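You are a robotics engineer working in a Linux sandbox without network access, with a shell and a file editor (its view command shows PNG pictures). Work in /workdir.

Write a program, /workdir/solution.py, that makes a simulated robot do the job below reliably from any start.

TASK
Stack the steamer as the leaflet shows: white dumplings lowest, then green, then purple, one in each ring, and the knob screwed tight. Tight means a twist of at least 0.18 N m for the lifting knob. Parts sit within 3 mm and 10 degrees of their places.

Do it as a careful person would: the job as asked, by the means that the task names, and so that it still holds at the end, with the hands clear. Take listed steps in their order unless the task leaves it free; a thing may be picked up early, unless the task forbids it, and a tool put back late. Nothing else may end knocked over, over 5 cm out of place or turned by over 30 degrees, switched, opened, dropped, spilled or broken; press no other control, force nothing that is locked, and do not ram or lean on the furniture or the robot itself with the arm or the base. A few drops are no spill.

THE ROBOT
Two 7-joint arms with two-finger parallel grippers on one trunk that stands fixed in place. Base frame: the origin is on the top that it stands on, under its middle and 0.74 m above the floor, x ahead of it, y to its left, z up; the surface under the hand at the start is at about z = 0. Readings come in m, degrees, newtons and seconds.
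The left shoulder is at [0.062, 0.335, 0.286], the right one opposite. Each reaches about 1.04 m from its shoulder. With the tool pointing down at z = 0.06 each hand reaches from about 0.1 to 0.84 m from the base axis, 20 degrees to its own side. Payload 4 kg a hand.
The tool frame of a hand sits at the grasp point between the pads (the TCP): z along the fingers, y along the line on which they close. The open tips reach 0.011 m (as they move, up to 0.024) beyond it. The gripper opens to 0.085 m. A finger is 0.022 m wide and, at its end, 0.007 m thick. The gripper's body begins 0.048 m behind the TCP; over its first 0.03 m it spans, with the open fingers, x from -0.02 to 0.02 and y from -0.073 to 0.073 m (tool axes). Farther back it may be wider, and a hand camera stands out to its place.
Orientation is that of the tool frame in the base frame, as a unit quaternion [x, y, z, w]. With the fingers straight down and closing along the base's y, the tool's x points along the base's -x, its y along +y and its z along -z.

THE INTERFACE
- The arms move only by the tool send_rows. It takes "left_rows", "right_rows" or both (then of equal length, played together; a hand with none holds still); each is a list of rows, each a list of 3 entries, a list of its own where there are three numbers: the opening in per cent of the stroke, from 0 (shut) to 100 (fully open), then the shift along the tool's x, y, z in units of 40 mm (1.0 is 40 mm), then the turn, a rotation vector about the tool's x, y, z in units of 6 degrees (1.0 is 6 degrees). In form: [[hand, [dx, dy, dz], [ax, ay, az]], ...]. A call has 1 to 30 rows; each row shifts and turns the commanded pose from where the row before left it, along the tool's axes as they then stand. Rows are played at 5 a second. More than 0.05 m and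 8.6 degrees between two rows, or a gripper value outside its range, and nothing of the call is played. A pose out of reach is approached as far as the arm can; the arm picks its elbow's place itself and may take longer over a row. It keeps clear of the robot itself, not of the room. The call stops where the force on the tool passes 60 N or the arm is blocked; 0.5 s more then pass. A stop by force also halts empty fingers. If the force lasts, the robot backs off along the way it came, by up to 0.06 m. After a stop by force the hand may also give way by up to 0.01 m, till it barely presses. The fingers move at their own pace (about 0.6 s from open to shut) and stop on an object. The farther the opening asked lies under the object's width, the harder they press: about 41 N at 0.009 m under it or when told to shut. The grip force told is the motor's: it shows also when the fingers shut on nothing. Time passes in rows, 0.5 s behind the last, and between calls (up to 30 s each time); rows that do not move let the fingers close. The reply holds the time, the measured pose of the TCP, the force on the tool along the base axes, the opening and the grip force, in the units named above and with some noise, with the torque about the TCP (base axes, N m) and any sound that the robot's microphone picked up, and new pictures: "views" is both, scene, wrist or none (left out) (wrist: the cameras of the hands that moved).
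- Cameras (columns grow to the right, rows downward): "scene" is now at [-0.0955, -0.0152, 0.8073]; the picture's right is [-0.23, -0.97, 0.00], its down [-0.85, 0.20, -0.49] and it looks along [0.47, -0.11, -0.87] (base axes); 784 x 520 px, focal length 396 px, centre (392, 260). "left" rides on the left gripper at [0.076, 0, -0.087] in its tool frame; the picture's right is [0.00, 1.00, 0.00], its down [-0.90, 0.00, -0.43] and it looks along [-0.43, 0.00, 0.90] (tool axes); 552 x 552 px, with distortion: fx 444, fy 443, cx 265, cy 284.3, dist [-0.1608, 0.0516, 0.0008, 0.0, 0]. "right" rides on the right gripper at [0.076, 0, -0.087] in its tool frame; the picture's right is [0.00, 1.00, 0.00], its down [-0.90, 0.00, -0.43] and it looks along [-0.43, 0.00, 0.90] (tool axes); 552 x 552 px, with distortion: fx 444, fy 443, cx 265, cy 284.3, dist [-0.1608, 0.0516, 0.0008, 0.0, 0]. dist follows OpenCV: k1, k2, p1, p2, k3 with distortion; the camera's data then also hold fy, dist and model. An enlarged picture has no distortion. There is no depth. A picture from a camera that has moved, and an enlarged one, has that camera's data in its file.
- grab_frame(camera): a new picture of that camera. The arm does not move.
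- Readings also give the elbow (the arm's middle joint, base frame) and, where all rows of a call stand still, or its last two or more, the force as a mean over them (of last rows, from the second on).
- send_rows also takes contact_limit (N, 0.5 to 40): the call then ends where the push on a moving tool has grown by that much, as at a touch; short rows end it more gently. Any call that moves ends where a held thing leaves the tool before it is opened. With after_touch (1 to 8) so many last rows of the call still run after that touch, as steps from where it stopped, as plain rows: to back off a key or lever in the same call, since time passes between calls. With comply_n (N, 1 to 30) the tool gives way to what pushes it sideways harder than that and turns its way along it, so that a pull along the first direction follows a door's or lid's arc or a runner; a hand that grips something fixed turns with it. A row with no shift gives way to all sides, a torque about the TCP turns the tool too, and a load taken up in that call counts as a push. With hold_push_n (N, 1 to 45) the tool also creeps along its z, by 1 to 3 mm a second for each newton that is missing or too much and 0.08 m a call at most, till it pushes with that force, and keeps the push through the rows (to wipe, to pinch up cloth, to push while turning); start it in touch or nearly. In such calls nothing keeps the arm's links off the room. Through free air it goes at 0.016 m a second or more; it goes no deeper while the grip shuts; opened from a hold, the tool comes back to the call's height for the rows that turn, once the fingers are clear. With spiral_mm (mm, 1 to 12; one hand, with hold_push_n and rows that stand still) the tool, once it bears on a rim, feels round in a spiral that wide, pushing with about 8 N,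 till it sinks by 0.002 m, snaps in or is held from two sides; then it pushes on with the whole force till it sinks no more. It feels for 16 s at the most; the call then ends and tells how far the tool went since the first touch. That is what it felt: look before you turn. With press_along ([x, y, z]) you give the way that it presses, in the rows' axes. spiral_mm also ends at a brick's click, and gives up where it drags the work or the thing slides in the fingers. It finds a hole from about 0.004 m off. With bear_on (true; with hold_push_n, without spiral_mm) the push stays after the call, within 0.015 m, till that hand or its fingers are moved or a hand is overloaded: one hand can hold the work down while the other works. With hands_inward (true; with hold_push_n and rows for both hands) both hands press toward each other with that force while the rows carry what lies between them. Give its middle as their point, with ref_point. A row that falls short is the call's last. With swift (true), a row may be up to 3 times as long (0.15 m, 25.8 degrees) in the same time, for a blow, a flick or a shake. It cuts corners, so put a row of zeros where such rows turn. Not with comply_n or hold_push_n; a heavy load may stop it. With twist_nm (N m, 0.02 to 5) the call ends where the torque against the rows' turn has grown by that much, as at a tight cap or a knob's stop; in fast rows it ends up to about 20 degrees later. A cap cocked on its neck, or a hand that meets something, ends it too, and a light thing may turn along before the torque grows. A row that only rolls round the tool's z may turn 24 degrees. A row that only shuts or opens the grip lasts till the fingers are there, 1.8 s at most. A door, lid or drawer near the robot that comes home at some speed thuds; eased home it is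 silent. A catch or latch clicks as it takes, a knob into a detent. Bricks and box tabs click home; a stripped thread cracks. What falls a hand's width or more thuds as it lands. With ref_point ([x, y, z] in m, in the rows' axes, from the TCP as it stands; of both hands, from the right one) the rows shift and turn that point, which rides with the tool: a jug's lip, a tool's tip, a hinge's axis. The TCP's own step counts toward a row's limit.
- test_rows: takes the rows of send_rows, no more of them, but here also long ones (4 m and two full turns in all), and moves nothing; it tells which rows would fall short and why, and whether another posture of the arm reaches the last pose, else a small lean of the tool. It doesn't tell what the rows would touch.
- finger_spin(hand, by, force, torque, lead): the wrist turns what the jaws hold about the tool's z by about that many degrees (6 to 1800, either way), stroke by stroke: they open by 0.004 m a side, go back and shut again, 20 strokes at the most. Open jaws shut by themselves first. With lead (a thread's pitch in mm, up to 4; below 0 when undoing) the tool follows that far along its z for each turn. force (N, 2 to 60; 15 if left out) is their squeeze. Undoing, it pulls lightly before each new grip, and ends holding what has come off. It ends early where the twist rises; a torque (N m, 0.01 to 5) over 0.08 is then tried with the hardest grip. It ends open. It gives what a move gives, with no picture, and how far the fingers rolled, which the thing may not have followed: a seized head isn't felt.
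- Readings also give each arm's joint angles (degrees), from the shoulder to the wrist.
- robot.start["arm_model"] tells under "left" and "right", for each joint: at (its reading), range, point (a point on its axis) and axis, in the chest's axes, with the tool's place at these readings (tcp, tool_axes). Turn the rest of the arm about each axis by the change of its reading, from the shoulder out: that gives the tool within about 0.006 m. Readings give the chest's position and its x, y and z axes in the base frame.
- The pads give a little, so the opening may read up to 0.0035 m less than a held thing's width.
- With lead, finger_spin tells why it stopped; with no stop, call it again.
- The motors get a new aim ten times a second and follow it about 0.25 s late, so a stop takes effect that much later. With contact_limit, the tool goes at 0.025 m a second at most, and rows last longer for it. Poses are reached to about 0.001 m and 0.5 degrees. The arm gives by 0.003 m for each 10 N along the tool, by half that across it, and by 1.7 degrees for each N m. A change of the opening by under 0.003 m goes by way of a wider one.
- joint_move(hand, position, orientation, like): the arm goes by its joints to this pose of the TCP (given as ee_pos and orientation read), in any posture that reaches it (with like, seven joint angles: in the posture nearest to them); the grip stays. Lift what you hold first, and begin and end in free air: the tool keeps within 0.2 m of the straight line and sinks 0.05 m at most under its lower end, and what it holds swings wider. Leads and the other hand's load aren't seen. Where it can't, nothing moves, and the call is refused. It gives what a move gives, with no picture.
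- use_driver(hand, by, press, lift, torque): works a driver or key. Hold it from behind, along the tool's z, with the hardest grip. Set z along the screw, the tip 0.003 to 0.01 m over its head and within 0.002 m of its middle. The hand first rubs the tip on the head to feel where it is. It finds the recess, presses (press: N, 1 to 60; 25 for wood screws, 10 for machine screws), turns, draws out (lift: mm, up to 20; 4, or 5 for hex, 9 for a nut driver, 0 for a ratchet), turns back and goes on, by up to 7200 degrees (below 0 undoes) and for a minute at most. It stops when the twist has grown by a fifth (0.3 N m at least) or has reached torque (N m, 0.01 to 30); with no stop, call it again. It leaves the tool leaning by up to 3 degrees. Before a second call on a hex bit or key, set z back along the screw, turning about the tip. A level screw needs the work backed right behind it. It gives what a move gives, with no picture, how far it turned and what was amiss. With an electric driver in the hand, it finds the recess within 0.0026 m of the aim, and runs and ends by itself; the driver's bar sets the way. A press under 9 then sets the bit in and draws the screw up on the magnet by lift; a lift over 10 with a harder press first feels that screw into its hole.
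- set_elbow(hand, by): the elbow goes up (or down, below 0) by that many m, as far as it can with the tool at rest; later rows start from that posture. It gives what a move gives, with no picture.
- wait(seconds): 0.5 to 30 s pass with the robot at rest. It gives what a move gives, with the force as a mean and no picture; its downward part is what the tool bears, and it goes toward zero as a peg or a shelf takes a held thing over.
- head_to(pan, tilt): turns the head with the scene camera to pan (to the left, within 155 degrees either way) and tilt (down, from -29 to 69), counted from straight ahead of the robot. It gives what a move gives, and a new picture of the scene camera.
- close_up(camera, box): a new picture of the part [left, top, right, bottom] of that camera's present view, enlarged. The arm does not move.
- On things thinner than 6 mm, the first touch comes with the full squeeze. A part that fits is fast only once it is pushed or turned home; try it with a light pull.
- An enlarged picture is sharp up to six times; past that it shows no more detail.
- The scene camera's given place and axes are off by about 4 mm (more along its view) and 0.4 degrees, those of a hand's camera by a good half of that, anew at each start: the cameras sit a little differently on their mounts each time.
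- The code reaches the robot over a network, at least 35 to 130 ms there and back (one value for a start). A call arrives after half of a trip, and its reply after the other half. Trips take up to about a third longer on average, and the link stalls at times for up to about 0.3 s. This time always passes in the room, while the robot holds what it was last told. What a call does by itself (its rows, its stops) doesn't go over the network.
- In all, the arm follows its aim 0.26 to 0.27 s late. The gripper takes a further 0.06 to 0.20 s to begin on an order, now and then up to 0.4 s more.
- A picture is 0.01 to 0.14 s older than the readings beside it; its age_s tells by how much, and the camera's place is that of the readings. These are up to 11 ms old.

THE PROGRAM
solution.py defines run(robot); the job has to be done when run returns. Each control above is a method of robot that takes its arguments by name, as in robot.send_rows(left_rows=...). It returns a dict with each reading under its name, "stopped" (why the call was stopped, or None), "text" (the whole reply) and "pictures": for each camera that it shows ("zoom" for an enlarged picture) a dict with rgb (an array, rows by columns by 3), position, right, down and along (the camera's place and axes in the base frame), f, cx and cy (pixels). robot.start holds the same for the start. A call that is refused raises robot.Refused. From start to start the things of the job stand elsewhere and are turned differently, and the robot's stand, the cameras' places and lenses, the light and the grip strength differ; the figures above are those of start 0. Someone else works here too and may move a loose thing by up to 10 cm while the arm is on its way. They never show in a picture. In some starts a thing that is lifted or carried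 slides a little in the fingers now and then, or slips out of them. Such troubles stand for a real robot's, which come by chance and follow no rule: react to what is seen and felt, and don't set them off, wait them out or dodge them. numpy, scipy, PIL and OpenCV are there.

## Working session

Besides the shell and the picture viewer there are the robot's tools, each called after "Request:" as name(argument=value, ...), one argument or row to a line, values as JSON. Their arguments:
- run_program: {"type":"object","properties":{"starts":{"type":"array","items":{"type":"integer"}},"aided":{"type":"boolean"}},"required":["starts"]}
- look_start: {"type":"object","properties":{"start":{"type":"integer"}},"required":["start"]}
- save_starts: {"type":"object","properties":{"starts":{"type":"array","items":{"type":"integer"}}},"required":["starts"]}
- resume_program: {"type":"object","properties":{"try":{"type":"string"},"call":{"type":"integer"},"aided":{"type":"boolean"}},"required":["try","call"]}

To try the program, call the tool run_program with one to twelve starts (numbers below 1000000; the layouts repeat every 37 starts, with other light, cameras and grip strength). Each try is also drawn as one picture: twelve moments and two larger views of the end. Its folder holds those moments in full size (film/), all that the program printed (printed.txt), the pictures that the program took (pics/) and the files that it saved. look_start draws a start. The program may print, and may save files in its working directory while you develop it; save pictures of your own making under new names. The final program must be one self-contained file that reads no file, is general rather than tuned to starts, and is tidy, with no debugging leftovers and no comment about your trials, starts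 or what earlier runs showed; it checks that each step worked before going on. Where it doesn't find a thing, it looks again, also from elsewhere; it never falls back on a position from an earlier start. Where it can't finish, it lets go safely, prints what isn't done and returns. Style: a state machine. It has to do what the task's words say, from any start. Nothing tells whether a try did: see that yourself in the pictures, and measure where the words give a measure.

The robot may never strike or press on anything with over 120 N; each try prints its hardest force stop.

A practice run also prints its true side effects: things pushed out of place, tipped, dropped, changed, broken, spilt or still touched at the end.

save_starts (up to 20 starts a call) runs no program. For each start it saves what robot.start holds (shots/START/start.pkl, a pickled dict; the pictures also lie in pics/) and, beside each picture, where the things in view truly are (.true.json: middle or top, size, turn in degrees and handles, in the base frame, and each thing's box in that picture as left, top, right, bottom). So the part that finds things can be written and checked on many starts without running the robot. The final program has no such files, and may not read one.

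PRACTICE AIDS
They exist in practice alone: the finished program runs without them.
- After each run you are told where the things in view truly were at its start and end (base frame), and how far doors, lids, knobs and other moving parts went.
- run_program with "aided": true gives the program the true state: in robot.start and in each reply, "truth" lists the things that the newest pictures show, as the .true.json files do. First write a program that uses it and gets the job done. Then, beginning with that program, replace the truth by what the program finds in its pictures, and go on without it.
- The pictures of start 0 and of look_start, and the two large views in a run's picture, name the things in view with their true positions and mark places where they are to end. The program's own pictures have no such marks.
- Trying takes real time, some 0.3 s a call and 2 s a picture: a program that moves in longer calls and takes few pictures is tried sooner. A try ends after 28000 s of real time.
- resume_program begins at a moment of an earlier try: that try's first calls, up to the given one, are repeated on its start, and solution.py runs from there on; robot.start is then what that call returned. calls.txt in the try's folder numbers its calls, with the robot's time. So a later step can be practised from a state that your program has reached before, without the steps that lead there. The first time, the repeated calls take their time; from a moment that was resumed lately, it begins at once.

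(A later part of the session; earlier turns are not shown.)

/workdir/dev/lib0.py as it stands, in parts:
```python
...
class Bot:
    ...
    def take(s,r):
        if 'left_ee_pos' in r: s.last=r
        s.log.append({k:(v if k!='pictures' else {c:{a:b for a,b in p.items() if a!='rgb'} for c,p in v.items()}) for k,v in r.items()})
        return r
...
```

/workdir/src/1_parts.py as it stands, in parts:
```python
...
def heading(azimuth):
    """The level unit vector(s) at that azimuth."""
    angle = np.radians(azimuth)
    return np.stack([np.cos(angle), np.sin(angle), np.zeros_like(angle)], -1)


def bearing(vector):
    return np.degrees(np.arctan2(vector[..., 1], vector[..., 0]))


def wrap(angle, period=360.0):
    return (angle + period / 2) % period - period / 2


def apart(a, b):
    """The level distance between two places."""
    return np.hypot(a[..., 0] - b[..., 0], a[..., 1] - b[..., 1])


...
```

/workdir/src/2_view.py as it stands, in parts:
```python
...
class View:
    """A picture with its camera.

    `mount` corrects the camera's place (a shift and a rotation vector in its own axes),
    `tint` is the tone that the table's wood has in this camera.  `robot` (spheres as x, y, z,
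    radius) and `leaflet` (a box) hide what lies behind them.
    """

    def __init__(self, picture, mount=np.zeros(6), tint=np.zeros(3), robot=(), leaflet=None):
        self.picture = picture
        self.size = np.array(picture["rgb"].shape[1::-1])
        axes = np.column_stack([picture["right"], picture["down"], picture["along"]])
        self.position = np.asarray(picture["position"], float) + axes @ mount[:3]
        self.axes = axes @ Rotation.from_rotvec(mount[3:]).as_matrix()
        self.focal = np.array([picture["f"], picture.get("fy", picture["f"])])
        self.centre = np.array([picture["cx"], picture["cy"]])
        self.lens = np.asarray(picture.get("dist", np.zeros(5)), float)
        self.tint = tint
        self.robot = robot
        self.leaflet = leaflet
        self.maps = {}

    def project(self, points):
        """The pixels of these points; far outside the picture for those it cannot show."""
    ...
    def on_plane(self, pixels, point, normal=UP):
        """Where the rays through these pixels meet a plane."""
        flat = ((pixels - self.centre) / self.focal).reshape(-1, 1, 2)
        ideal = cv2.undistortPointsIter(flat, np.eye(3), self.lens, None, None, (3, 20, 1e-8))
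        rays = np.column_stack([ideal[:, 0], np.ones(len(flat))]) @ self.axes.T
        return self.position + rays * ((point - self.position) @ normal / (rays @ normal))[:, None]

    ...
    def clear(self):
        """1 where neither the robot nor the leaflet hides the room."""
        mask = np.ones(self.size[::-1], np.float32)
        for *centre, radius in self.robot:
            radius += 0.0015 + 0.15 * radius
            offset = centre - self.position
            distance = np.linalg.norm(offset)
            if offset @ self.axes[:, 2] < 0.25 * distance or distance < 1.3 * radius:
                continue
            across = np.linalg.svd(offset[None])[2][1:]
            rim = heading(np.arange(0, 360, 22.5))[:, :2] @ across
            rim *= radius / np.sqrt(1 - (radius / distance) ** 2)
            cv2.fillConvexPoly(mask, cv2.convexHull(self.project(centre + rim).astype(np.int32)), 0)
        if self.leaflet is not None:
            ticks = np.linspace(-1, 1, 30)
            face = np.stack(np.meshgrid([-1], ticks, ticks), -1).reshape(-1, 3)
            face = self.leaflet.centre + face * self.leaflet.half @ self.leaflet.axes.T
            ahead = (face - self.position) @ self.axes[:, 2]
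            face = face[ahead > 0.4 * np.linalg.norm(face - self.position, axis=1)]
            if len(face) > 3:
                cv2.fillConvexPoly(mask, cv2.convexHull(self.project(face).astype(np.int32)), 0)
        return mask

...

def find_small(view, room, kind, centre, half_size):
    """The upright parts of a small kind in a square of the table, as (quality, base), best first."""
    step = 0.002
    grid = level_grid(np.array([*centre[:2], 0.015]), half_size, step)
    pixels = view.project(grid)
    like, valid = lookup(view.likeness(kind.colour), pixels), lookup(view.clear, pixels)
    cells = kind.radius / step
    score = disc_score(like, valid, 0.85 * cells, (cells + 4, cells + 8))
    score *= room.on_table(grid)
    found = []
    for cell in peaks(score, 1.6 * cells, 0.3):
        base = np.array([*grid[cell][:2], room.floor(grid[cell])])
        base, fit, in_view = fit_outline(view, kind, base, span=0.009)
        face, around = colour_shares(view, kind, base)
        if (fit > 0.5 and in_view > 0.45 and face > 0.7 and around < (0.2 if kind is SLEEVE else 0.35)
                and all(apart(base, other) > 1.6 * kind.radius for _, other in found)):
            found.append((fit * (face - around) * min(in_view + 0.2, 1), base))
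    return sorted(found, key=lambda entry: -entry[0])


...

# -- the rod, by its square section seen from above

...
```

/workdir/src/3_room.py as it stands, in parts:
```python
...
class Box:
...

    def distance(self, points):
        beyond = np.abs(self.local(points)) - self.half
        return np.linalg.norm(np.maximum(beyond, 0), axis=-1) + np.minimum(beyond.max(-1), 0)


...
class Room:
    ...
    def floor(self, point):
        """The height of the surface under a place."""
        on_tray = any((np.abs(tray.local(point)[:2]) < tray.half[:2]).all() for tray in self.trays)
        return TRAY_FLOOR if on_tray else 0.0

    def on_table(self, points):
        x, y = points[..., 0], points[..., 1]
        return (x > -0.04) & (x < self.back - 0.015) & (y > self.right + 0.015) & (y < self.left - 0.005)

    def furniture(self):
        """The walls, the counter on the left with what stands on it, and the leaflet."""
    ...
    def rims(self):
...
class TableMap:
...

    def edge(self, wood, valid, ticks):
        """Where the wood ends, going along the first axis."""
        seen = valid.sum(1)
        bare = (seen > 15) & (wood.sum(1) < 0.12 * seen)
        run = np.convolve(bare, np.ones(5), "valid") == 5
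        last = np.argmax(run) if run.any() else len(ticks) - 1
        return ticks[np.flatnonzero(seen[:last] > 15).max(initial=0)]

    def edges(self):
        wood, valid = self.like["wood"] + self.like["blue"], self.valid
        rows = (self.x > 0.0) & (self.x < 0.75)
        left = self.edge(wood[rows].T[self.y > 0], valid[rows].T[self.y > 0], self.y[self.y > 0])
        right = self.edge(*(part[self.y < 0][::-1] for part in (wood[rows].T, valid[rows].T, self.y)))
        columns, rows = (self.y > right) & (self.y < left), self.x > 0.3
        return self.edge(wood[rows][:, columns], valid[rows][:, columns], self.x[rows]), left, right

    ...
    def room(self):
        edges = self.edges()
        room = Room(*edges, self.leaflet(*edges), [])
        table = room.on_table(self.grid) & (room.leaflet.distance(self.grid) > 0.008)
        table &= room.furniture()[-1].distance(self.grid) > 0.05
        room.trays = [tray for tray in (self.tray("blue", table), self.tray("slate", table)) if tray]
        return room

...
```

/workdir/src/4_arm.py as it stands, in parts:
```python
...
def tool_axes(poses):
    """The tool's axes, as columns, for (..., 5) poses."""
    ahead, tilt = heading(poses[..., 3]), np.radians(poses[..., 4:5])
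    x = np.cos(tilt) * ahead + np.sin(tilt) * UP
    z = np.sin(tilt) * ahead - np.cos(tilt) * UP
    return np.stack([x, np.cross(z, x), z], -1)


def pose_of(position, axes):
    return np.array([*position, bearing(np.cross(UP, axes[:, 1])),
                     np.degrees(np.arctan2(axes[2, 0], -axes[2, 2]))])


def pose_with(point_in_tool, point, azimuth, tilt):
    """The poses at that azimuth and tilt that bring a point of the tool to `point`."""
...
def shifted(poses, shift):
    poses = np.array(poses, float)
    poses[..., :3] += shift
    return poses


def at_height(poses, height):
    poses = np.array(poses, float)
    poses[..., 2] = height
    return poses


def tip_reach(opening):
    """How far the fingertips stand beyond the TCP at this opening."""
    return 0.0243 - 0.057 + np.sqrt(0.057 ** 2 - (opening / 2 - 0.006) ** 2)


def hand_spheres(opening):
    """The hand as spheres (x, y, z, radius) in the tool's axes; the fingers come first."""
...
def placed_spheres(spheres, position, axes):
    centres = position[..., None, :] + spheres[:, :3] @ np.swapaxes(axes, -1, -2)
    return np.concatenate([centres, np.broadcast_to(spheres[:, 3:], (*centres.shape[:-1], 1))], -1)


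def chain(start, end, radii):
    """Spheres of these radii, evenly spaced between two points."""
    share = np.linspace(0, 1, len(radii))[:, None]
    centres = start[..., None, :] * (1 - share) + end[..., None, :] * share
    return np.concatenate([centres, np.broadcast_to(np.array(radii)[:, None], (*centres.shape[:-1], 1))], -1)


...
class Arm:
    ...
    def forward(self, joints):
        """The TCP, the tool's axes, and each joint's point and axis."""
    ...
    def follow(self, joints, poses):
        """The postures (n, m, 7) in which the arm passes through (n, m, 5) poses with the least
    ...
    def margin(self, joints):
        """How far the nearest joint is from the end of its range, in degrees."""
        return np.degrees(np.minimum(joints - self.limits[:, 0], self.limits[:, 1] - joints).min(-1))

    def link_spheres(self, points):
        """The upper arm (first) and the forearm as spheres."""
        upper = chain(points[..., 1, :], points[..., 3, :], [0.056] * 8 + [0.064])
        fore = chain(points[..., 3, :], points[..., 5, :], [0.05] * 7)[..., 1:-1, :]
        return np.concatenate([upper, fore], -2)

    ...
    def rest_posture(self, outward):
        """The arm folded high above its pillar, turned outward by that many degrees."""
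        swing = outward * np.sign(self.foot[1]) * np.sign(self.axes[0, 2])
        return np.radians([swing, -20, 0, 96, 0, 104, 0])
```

```bash
cd /workdir; cat > dev/sub.py <<'E'
def sub(f,a,b,n=1):
    f='/workdir/src/'+f if '/' not in f else f
    s=open(f).read(); assert s.count(a)>=1,(f,a); assert n==0 or s.count(a)==1,('many',f,a); open(f,'w').write(s.replace(a,b))
def between(f,a,b,new):
    f='/workdir/src/'+f if '/' not in f else f
    s=open(f).read(); i=s.index(a); j=s.index(b,i+1) if b else len(s); open(f,'w').write(s[:i]+new+s[j:])
E
python3 - <<'E'
exec(open('/workdir/dev/sub.py').read())
between('3_room.py','    def edge(self','    def edges(self','''    def edge(self, wood, valid, ticks):
        """Where the table's colours end, going along the first axis."""
        return ticks[np.argmax(np.cumsum(wood.sum(1) - 0.15 * valid.sum(1)))]

''')
f='2_view.py'
sub(f,"radius) and `leaflet` (a box) hide what lies behind them.","radius) and `blinds` (convex bodies, each as points) hide what lies behind them.")
sub(f,"robot=(), leaflet=None):","robot=(), blinds=()):")
sub(f,"self.leaflet = leaflet","self.blinds = blinds")
sub(f,"1 where neither the robot nor the leaflet hides the room.","1 where neither the robot nor a blind hides the room.")
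between(f,"        if self.leaflet is not None:","        return mask",'''        for points in self.blinds:
            offsets = points - self.position
            points = points[offsets @ self.axes[:, 2] > 0.4 * np.linalg.norm(offsets, axis=1)]
            if len(points) > 3:
                cv2.fillConvexPoly(mask, cv2.convexHull(self.project(points).astype(np.int32)), 0)
''')
sub(f,'''# -- the rod, by''','''def align_mount(sightings):
    """The scene camera's mount from (picture, pixel, true place) of a few things."""
    def misses(mount):
        gaps = [View(picture, mount).on_plane(pixel, place)[0, :2] - place[:2]
                for picture, pixel, place in sightings]
        return np.concatenate([np.ravel(gaps) / 0.0007, mount[:3] / 0.008, mount[3:] / 0.008])

    return least_squares(misses, np.zeros(6), x_scale=0.001).x


# -- the rod, by''')
sub(f,"def find_small(view, room, kind","def find_small(view, bench, kind")
sub(f,"room.on_table(grid)","bench.room.on_table(grid)")
sub(f,"room.floor(grid[cell])","bench.floor(grid[cell])")
sub('3_room.py','''    def distance(self, points):''','''    def face(self):
        """Points all over the side that faces the box's -x."""
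        ticks = np.linspace(-1, 1, 30)
        face = np.stack(np.meshgrid([-1], ticks, ticks), -1).reshape(-1, 3)
        return self.centre + face * self.half @ self.axes.T

    def distance(self, points):''')
E
cat > src/5_plan.py <<'E'

# ---------------------------------------------------------------- the planner

TRAVEL_HEIGHT = 0.25        # of the TCP, clear of the rod
OVER_ROD = ROD_TOP + 0.025  # of a carried part's base
AZIMUTHS = np.arange(0.0, 360.0, 15.0)


@dataclass
class Obstacles:
    balls: np.ndarray = ()      # x, y, z, radius
    drums: np.ndarray = ()      # x, y, radius, bottom, top
    boxes: list = ()

    def gap(self, spheres):
        """The least distance from each set of (n, ..., 4) spheres to any obstacle."""
        flat = spheres.reshape(-1, 4).astype(np.float32)
        gap = np.ones(len(flat), np.float32)
        low, high = flat[:, :3].min(0) - 0.12, flat[:, :3].max(0) + 0.12
        x, y, z = np.ascontiguousarray(flat[:, :3].T)
        for *centre, radius in np.asarray(self.balls, np.float32):
            if (centre > low - radius).all() and (centre < high + radius).all():
                distance = np.sqrt((x - centre[0]) ** 2 + (y - centre[1]) ** 2 + (z - centre[2]) ** 2)
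                np.minimum(gap, distance - radius, out=gap)
        for cx, cy, radius, bottom, top in np.asarray(self.drums, np.float32):
            out, over = np.hypot(x - cx, y - cy) - radius, np.maximum(z - top, bottom - z)
            distance = np.hypot(np.maximum(out, 0), np.maximum(over, 0)) + np.minimum(np.maximum(out, over), 0)
            np.minimum(gap, distance, out=gap)
        for box in self.boxes:
            np.minimum(gap, box.distance(flat[:, :3]), out=gap)
        return (gap - flat[:, 3]).reshape(len(spheres), -1).min(1)


def shortfall(gap, least, wanted):
    """What a gap costs: nothing from `wanted` up, 1 at `least`, and no way below that."""
    return np.where(gap < least, np.inf, np.maximum((wanted - gap) / (wanted - least), 0) ** 2)


@dataclass
class Leg:
    """A stretch of a route, for each of n candidates.  `near` ones are slow and may pass close."""

    poses: np.ndarray
    opening: float
    near: bool
    load: np.ndarray = field(default_factory=lambda: np.zeros((0, 4)))


@dataclass
class Route:
    cost: float
    legs: list              # each leg's poses, as (m, 5)
    joints: np.ndarray      # the posture at its end
    choice: int             # which goal it leads to


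def straight(start, end, steps):
    share = np.linspace(0, 1, steps + 1)[1:, None]
    return start[..., None, :] * (1 - share) + end[..., None, :] * share


def swung(start, end, steps, pivot):
    """Like `straight`, but round the upright line through `pivot`."""
    poses = straight(start, end, steps)
    polar = [np.stack([bearing(pose[:, :3] - pivot), apart(pose, pivot)], -1) for pose in (start, end)]
    angle, radius = np.moveaxis(straight(*polar, steps), -1, 0)
    poses[..., :2] = (pivot + radius[..., None] * heading(angle))[..., :2]
    return poses


def route_length(start, poses):
    """The way through (..., m, 5) poses from `start`, in full rows, as it adds up."""
    steps = np.diff(poses, axis=-2, prepend=np.broadcast_to(start, poses[..., :1, :].shape))
    return np.cumsum(np.maximum(np.linalg.norm(steps[..., :3], axis=-1) / 0.04,
                                np.linalg.norm(steps[..., 3:], axis=-1) / 8), -1)


class Planner:
    """Finds clear routes for one arm among things that stand still."""

    def __init__(self, arm, room, parts, robot):
        self.arm = arm
        self.parts = parts
        self.rims = Obstacles(boxes=room.rims())
        self.fixed = Obstacles(balls=robot, boxes=room.furniture())
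        self.pillar = Obstacles(balls=arm.pillar)

    def hand_cost(self, leg, rows):
        poses = leg.poses[rows]
        spheres = placed_spheres(np.vstack([hand_spheres(leg.opening), leg.load]),
                                 poses[..., :3], tool_axes(poses))
        fixed = np.minimum(self.fixed.gap(spheres), self.pillar.gap(spheres))
        if not leg.near:
            return 3 * shortfall(fixed, 0.012, 0.05) + 3 * shortfall(self.parts.gap(spheres), 0.012, 0.035)
        body = spheres[..., FINGER_SPHERES:len(spheres[0, 0]) - len(leg.load), :]
        over_table = (body[..., 2] - body[..., 3]).min((1, 2))
        return (6 * shortfall(fixed, 0.003, 0.035) + 8 * shortfall(self.parts.gap(spheres), 0.0, 0.012)
                + 8 * shortfall(self.rims.gap(spheres[:, -2:]), -0.008, 0.006)
                + shortfall(over_table, 0.012, 0.02))

    def arm_cost(self, poses, points):
        links = self.arm.link_spheres(points)
        upper, fore = links[..., 1:Arm.UPPER_SPHERES, :], links[..., Arm.UPPER_SPHERES:, :]
        hand = placed_spheres(hand_spheres(0.06)[FINGER_SPHERES::2], poses[..., :3], tool_axes(poses))
        own = (np.linalg.norm(hand[..., :, None, :3] - upper[..., None, :, :3], axis=-1)
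               - hand[..., :, None, 3] - upper[..., None, :, 3]).min((1, 2, 3))
        moving = links[..., 1:, :]
        gap = np.minimum.reduce([self.fixed.gap(moving), self.parts.gap(moving), self.pillar.gap(fore)])
        return 6 * shortfall(gap, 0.012, 0.05) + 3 * shortfall(own, 0.01, 0.04)

    def routes(self, joints, start, goals, heights, opening, then, load=np.zeros((0, 4)), extra=0.0, keep=1):
        """The best clear routes from `start` to one of the `goals`, at most one to each goal.

        A route rises to one of `heights` (or to the higher of its ends), crosses, comes down on the
        goal and goes on by the legs that `then` makes from the goals.  `extra` is each goal's own cost.
        """
        tail = then(goals)
        everyone = np.arange(len(goals))
        own_cost = extra + sum((self.hand_cost(leg, everyone) for leg in tail), np.zeros(len(goals)))
        choice, turn, height, curved = (np.array(column) for column in zip(*product(
            everyone, (-360, 0, 360), heights, (False, True))))
        ends = goals[choice]
        ends[:, 3] = start[3] + wrap(ends[:, 3] - start[3]) + turn
        usable = np.isfinite(own_cost[choice]) & (np.abs(ends[:, 3] - start[3]) < 340)
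        choice, ends, height, curved = choice[usable], ends[usable], height[usable], curved[usable]
        if not len(choice):
            return []

        height = np.maximum(height, np.maximum(start[2], ends[:, 2]))
        starts = np.tile(start, (len(ends), 1))
        up, over = at_height(starts, height), at_height(ends, height)
        crossing = np.where(curved[:, None, None], swung(up, over, 18, self.arm.foot), straight(up, over, 18))
        head = [Leg(straight(starts, up, 4), opening, True), Leg(crossing, opening, False, load),
                Leg(straight(over, ends, 4), opening, True)]
        legs = head + then(ends)
        poses = np.concatenate([leg.poses for leg in legs], 1)

        postures, points, reached = self.arm.follow(np.tile(joints, (len(ends), 1)), poses)
        least = min(6, self.arm.margin(joints) - 1)
        cost = (own_cost[choice] + 0.03 * route_length(start, poses)[:, -1] + np.where(reached, 0, np.inf)
                + 4 * shortfall(self.arm.margin(postures).min(1), least, 22))

        found, order = {}, np.argsort(cost)
        order = order[np.isfinite(cost[order])]
        for first in range(0, len(order), 12):
            rows = order[first:first + 12]
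            if len(found) >= keep and sorted(r.cost for r in found.values())[keep - 1] < cost[rows[0]] + 0.3:
                break
            total = cost[rows] + self.arm_cost(poses[rows], points[rows])
            total += sum(self.hand_cost(leg, rows) for leg in head)
            for row, value in zip(rows, total):
                if value < (found[choice[row]].cost if choice[row] in found else np.inf):
                    found[choice[row]] = Route(value, [leg.poses[row] for leg in legs],
                                               postures[row, -1], choice[row])
        return sorted(found.values(), key=lambda route: route.cost)[:keep]

    def swing_gap(self, start, end, opening):
        """The least gap to anything on the way between two postures, joint by joint."""
        spheres = np.array([self.arm.spheres(joints, opening) for joints in straight(start, end, 20)])
        return min(self.fixed.gap(spheres[None])[0], self.parts.gap(spheres[None])[0])


@dataclass
class Hold:
    """How a part lies in a hand: its base in the tool's axes, the tilt of the hand at which it is
    upright, and how far the hand's azimuth is ahead of its yaw."""

    kind: Kind
    base: np.ndarray
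    tilt: float
    turn: float = 0.0

    def poses(self, place, azimuth):
        """The hand's poses that stand the part on `place`."""
        return pose_with(self.base, place, azimuth, self.tilt)

    def place(self, pose):
        return pose[:3] + tool_axes(pose) @ self.base

    def load(self):
        up = tool_axes(np.array([0, 0, 0, 0, self.tilt])).T
        if self.kind is not PLATE:
            return np.array([[*(self.base + 0.014 * up @ UP), 0.018]])
        rim = (0.064 * heading(np.arange(0, 360, 20)) + 0.008 * UP) @ up.T
        return np.column_stack([self.base + rim, np.full(len(rim), 0.009)])


def usual_hold(kind, tilt, turn=0.0):
    """The hold with the pads' low corner just over the part's base and its middle well between them."""
    side = 1 if tilt <= 0 else -1
    corner = np.array([side * PAD_HALF_WIDTH, 0, tip_reach(kind.width)])
    past_middle = side * PAD_HALF_WIDTH * (1 - abs(tilt) / 50) + (0.003 if kind is PLATE else 0)
    axes = tool_axes(np.array([0, 0, 0, 0, tilt]))
    return Hold(kind, corner - np.array([past_middle, 0, kind.foot]) @ axes, tilt, turn)


def hover_over(grips):
    """Where the hand looks at a part before it goes down to these grip poses."""
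    return shifted(grips, 0.045 * UP - 0.05 * tool_axes(grips)[..., 2])


def descent(kind, hovers):
    """The legs from the hover poses down to the grip."""
    grips = shifted(hovers, 0.05 * tool_axes(hovers)[..., 2] - 0.045 * UP)
    above = shifted(grips, 0.03 * UP)
    return [Leg(straight(hovers, above, 2), kind.gap, True), Leg(straight(above, grips, 3), kind.gap, True)]


def withdrawal(poses):
    """Where the hand goes after letting go: up, or back from the rod if it leans towards it."""
    back = np.where(poses[..., 4:5] > 30, 0.06, 0.0)
    return shifted(poses, (0.065 - back / 2) * UP - back * heading(poses[..., 3]))


def looking_at(point, azimuth, tilt, distance):
    """The poses from which a hand's camera has `point` in the middle of its picture."""
    return pose_with(sight_line(distance)[-1, :3], point, azimuth, tilt)


def sight_line(distance):
    """Small spheres along a hand camera's line of sight, in the tool's axes."""
    along = np.array([-np.sin(np.radians(CAMERA_LEAN)), 0, np.cos(np.radians(CAMERA_LEAN))])
    return chain(CAMERA_PLACE + 0.1 * along, CAMERA_PLACE + distance * along, [0.012] * 12)

E
cat > src/6_body.py <<'E'

# ---------------------------------------------------------------- the robot

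class Slipped(Exception):
    """The held part has left the fingers."""


class Hindered(Exception):
    """A move ended short of its goal."""


class Hand:
    """One arm with its gripper and camera, and the pose that it was last told to take."""

    def __init__(self, body, name):
        self.body = body
        self.name = name
        self.arm = Arm(body.robot.start, name)
        self.opening = STROKE
        self.rest = self.arm.rest_posture(0)
        self.parked = False
        self.calibrated = False
        self.aim_at(*self.frame)

    def reading(self, what):
        return np.array(self.body.readings[f"{self.name}_{what}"])

    @property
    def frame(self):
        return self.reading("ee_pos"), Rotation.from_quat(self.reading("orientation")).as_matrix()

    @property
    def pose(self):
        return pose_of(*self.frame)

    @property
    def joints(self):
        return np.radians(self.reading("joint angles"))

    def spheres(self):
        points = self.arm.forward(self.joints[None])[2][0]
        return np.vstack([placed_spheres(hand_spheres(float(self.reading("opening"))), *self.frame),
                          self.arm.link_spheres(points)])

    def aim_at(self, position, axes):
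        self.aim_position, self.aim_axes = np.array(position), axes

    def correct_aim(self):
        """Draw the remembered pose towards the measured one, which scatters round the true one."""
        position, axes = self.frame
        turn = Rotation.from_matrix(axes @ self.aim_axes.T).as_rotvec()
        if np.linalg.norm(position - self.aim_position) > 0.005 or np.linalg.norm(turn) > 0.025:
            self.aim_at(position, axes)
        else:
            self.aim_at(self.aim_position + 0.4 * (position - self.aim_position),
                        Rotation.from_rotvec(0.2 * turn).as_matrix() @ self.aim_axes)

    def sampled(self, legs, speed):
        """The poses, one for each row, that lead along the legs and ease in and out of each."""
        start, result = pose_of(self.aim_position, self.aim_axes), []
        for leg in legs:
            leg = np.array(leg, float).reshape(-1, 5)
            leg[:, 3] -= 360 * np.round((leg[0, 3] - start[3]) / 360)
            way = np.append(0, route_length(start, leg))
            if way[-1] < 0.02 and len(legs) > 1:
                continue
            full_rows = way[-1] * 0.2 / speed
            shares = np.ones(int(np.ceil(full_rows + 1)) if full_rows > 0.5 else 1)
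            shares[[0, -1]] = 0.5
            stops = np.cumsum(shares) / shares.sum() * way[-1]
            result.extend(np.column_stack([np.interp(stops, way, column) for column in np.vstack([start, leg]).T]))
            start = leg[-1]
        return result

    def rows_through(self, poses):
        position, axes, rows = self.aim_position, self.aim_axes, []
        for pose in poses:
            goal = tool_axes(pose)
            turn = Rotation.from_matrix(axes.T @ goal).as_rotvec(degrees=True)
            rows.append([100 * self.opening / STROKE, ((pose[:3] - position) @ axes / 0.04).tolist(),
                         (turn / 6).tolist()])
            position, axes = pose[:3], goal
        return rows

    def send(self, rows, **options):
        reply = self.body.call("send_rows", **{f"{self.name}_rows": rows}, **options)
        self.parked = False
        return reply["stopped"] or ("out of reach" if "out of reach" in reply["text"] else None)

    def move(self, *legs, speed=0.2, touch=None):
        """Go along the legs.  With `touch` (N), stop at a contact and return whether there was one."""
        poses = self.sampled(legs, speed)
        options = {} if touch is None else {"contact_limit": touch}
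        for first in range(0, len(poses), 30):
            part = poses[first:first + 30]
            stopped = self.send(self.rows_through(part), **options)
            if stopped:
                self.aim_at(*self.frame)
                if "left the tool" in stopped:
                    raise Slipped
                if touch is None or "as much as was asked" not in stopped:
                    raise Hindered(stopped)
                return True
            self.aim_at(part[-1][:3], tool_axes(part[-1]))
            self.correct_aim()
        return False

    def settle(self, pose, within=0.0006):
        """Go to a pose nearby, and again while the hand is off to the side."""
        for _ in range(4):
            self.move(pose, speed=0.08)
            if apart(self.pose, pose) < within:
                break

    def in_reach(self, *legs):
        """Whether the robot itself expects to get through these legs."""
        poses = self.sampled(legs, 0.2)
        poses = poses[(len(poses) - 1) % (1 + len(poses) // 30)::1 + len(poses) // 30]
        return not poses or "fall short" not in self.body.call(
            "test_rows", **{f"{self.name}_rows": self.rows_through(poses)})["text"]

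    def grip(self, opening):
        """Set the fingers, and return how far apart they end."""
        self.opening = opening
        self.send([[100 * opening / STROKE, [0, 0, 0], [0, 0, 0]]])
        return float(self.reading("opening"))

    def swing_to(self, joints):
        tcp, tool = (part[0] for part in self.arm.forward(joints[None])[:2])
        reply = self.body.call("joint_move", hand=self.name, position=tcp.tolist(),
                               orientation=Rotation.from_matrix(tool).as_quat().tolist(),
                               like=np.degrees(joints).tolist())
        self.aim_at(tcp, tool)
        self.correct_aim()
        if reply["stopped"]:
            raise Hindered(reply["stopped"])

    def rest_pose(self):
        return pose_of(*(part[0] for part in self.arm.forward(self.rest[None])[:2]))


class Body:
    """The robot: its newest readings, its hands, and what is known of its cameras."""

    def __init__(self, robot):
        self.robot = robot
        self.readings = robot.start
        self.hands = [Hand(self, name) for name in HANDS]
        self.mounts = {camera: np.zeros(6) for camera in ("scene", *HANDS)}
        self.tints = {camera: np.zeros(3) for camera in ("scene", *HANDS)}

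    def call(self, control, **arguments):
        reply = getattr(self.robot, control)(**arguments)
        if "left_ee_pos" in reply:
            self.readings = reply
        return reply

    def other(self, hand):
        return self.hands[1 - self.hands.index(hand)]

    def spheres(self):
        return np.vstack([TRUNK, *(part for hand in self.hands for part in (hand.arm.pillar, hand.spheres()))])

    def view(self, camera, picture, blinds=(), robot=None):
        return View(picture, self.mounts[camera], self.tints[camera],
                    self.spheres() if robot is None else robot, blinds)

    def look(self, camera, blinds=()):
        return self.view(camera, self.call("grab_frame", camera=camera)["pictures"][camera], blinds)

    def turn_head(self, pan, tilt, blinds=()):
        return self.view("scene", self.call("head_to", pan=pan, tilt=tilt)["pictures"]["scene"], blinds)

    def enlarge(self, camera, view, points):
        """An enlarged view of the part of `view` that holds these points, or `view` if they are outside."""
        pixels = view.project(points)
        half = np.max(np.ptp(pixels, axis=0) / view.size) * view.size / 2
        half = np.clip(half, view.size / 12, view.size / 2 - 1)
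        middle = (pixels.min(0) + pixels.max(0)) / 2
        if (middle < 0).any() or (middle > view.size).any():
            return view
        middle = np.clip(middle, half, view.size - half)
        box = [int(round(edge)) for edge in (*(middle - half), *(middle + half))]
        return self.view(camera, self.call("close_up", camera=camera, box=box)["pictures"]["zoom"], view.blinds)

E
```

```text
(no output)
```

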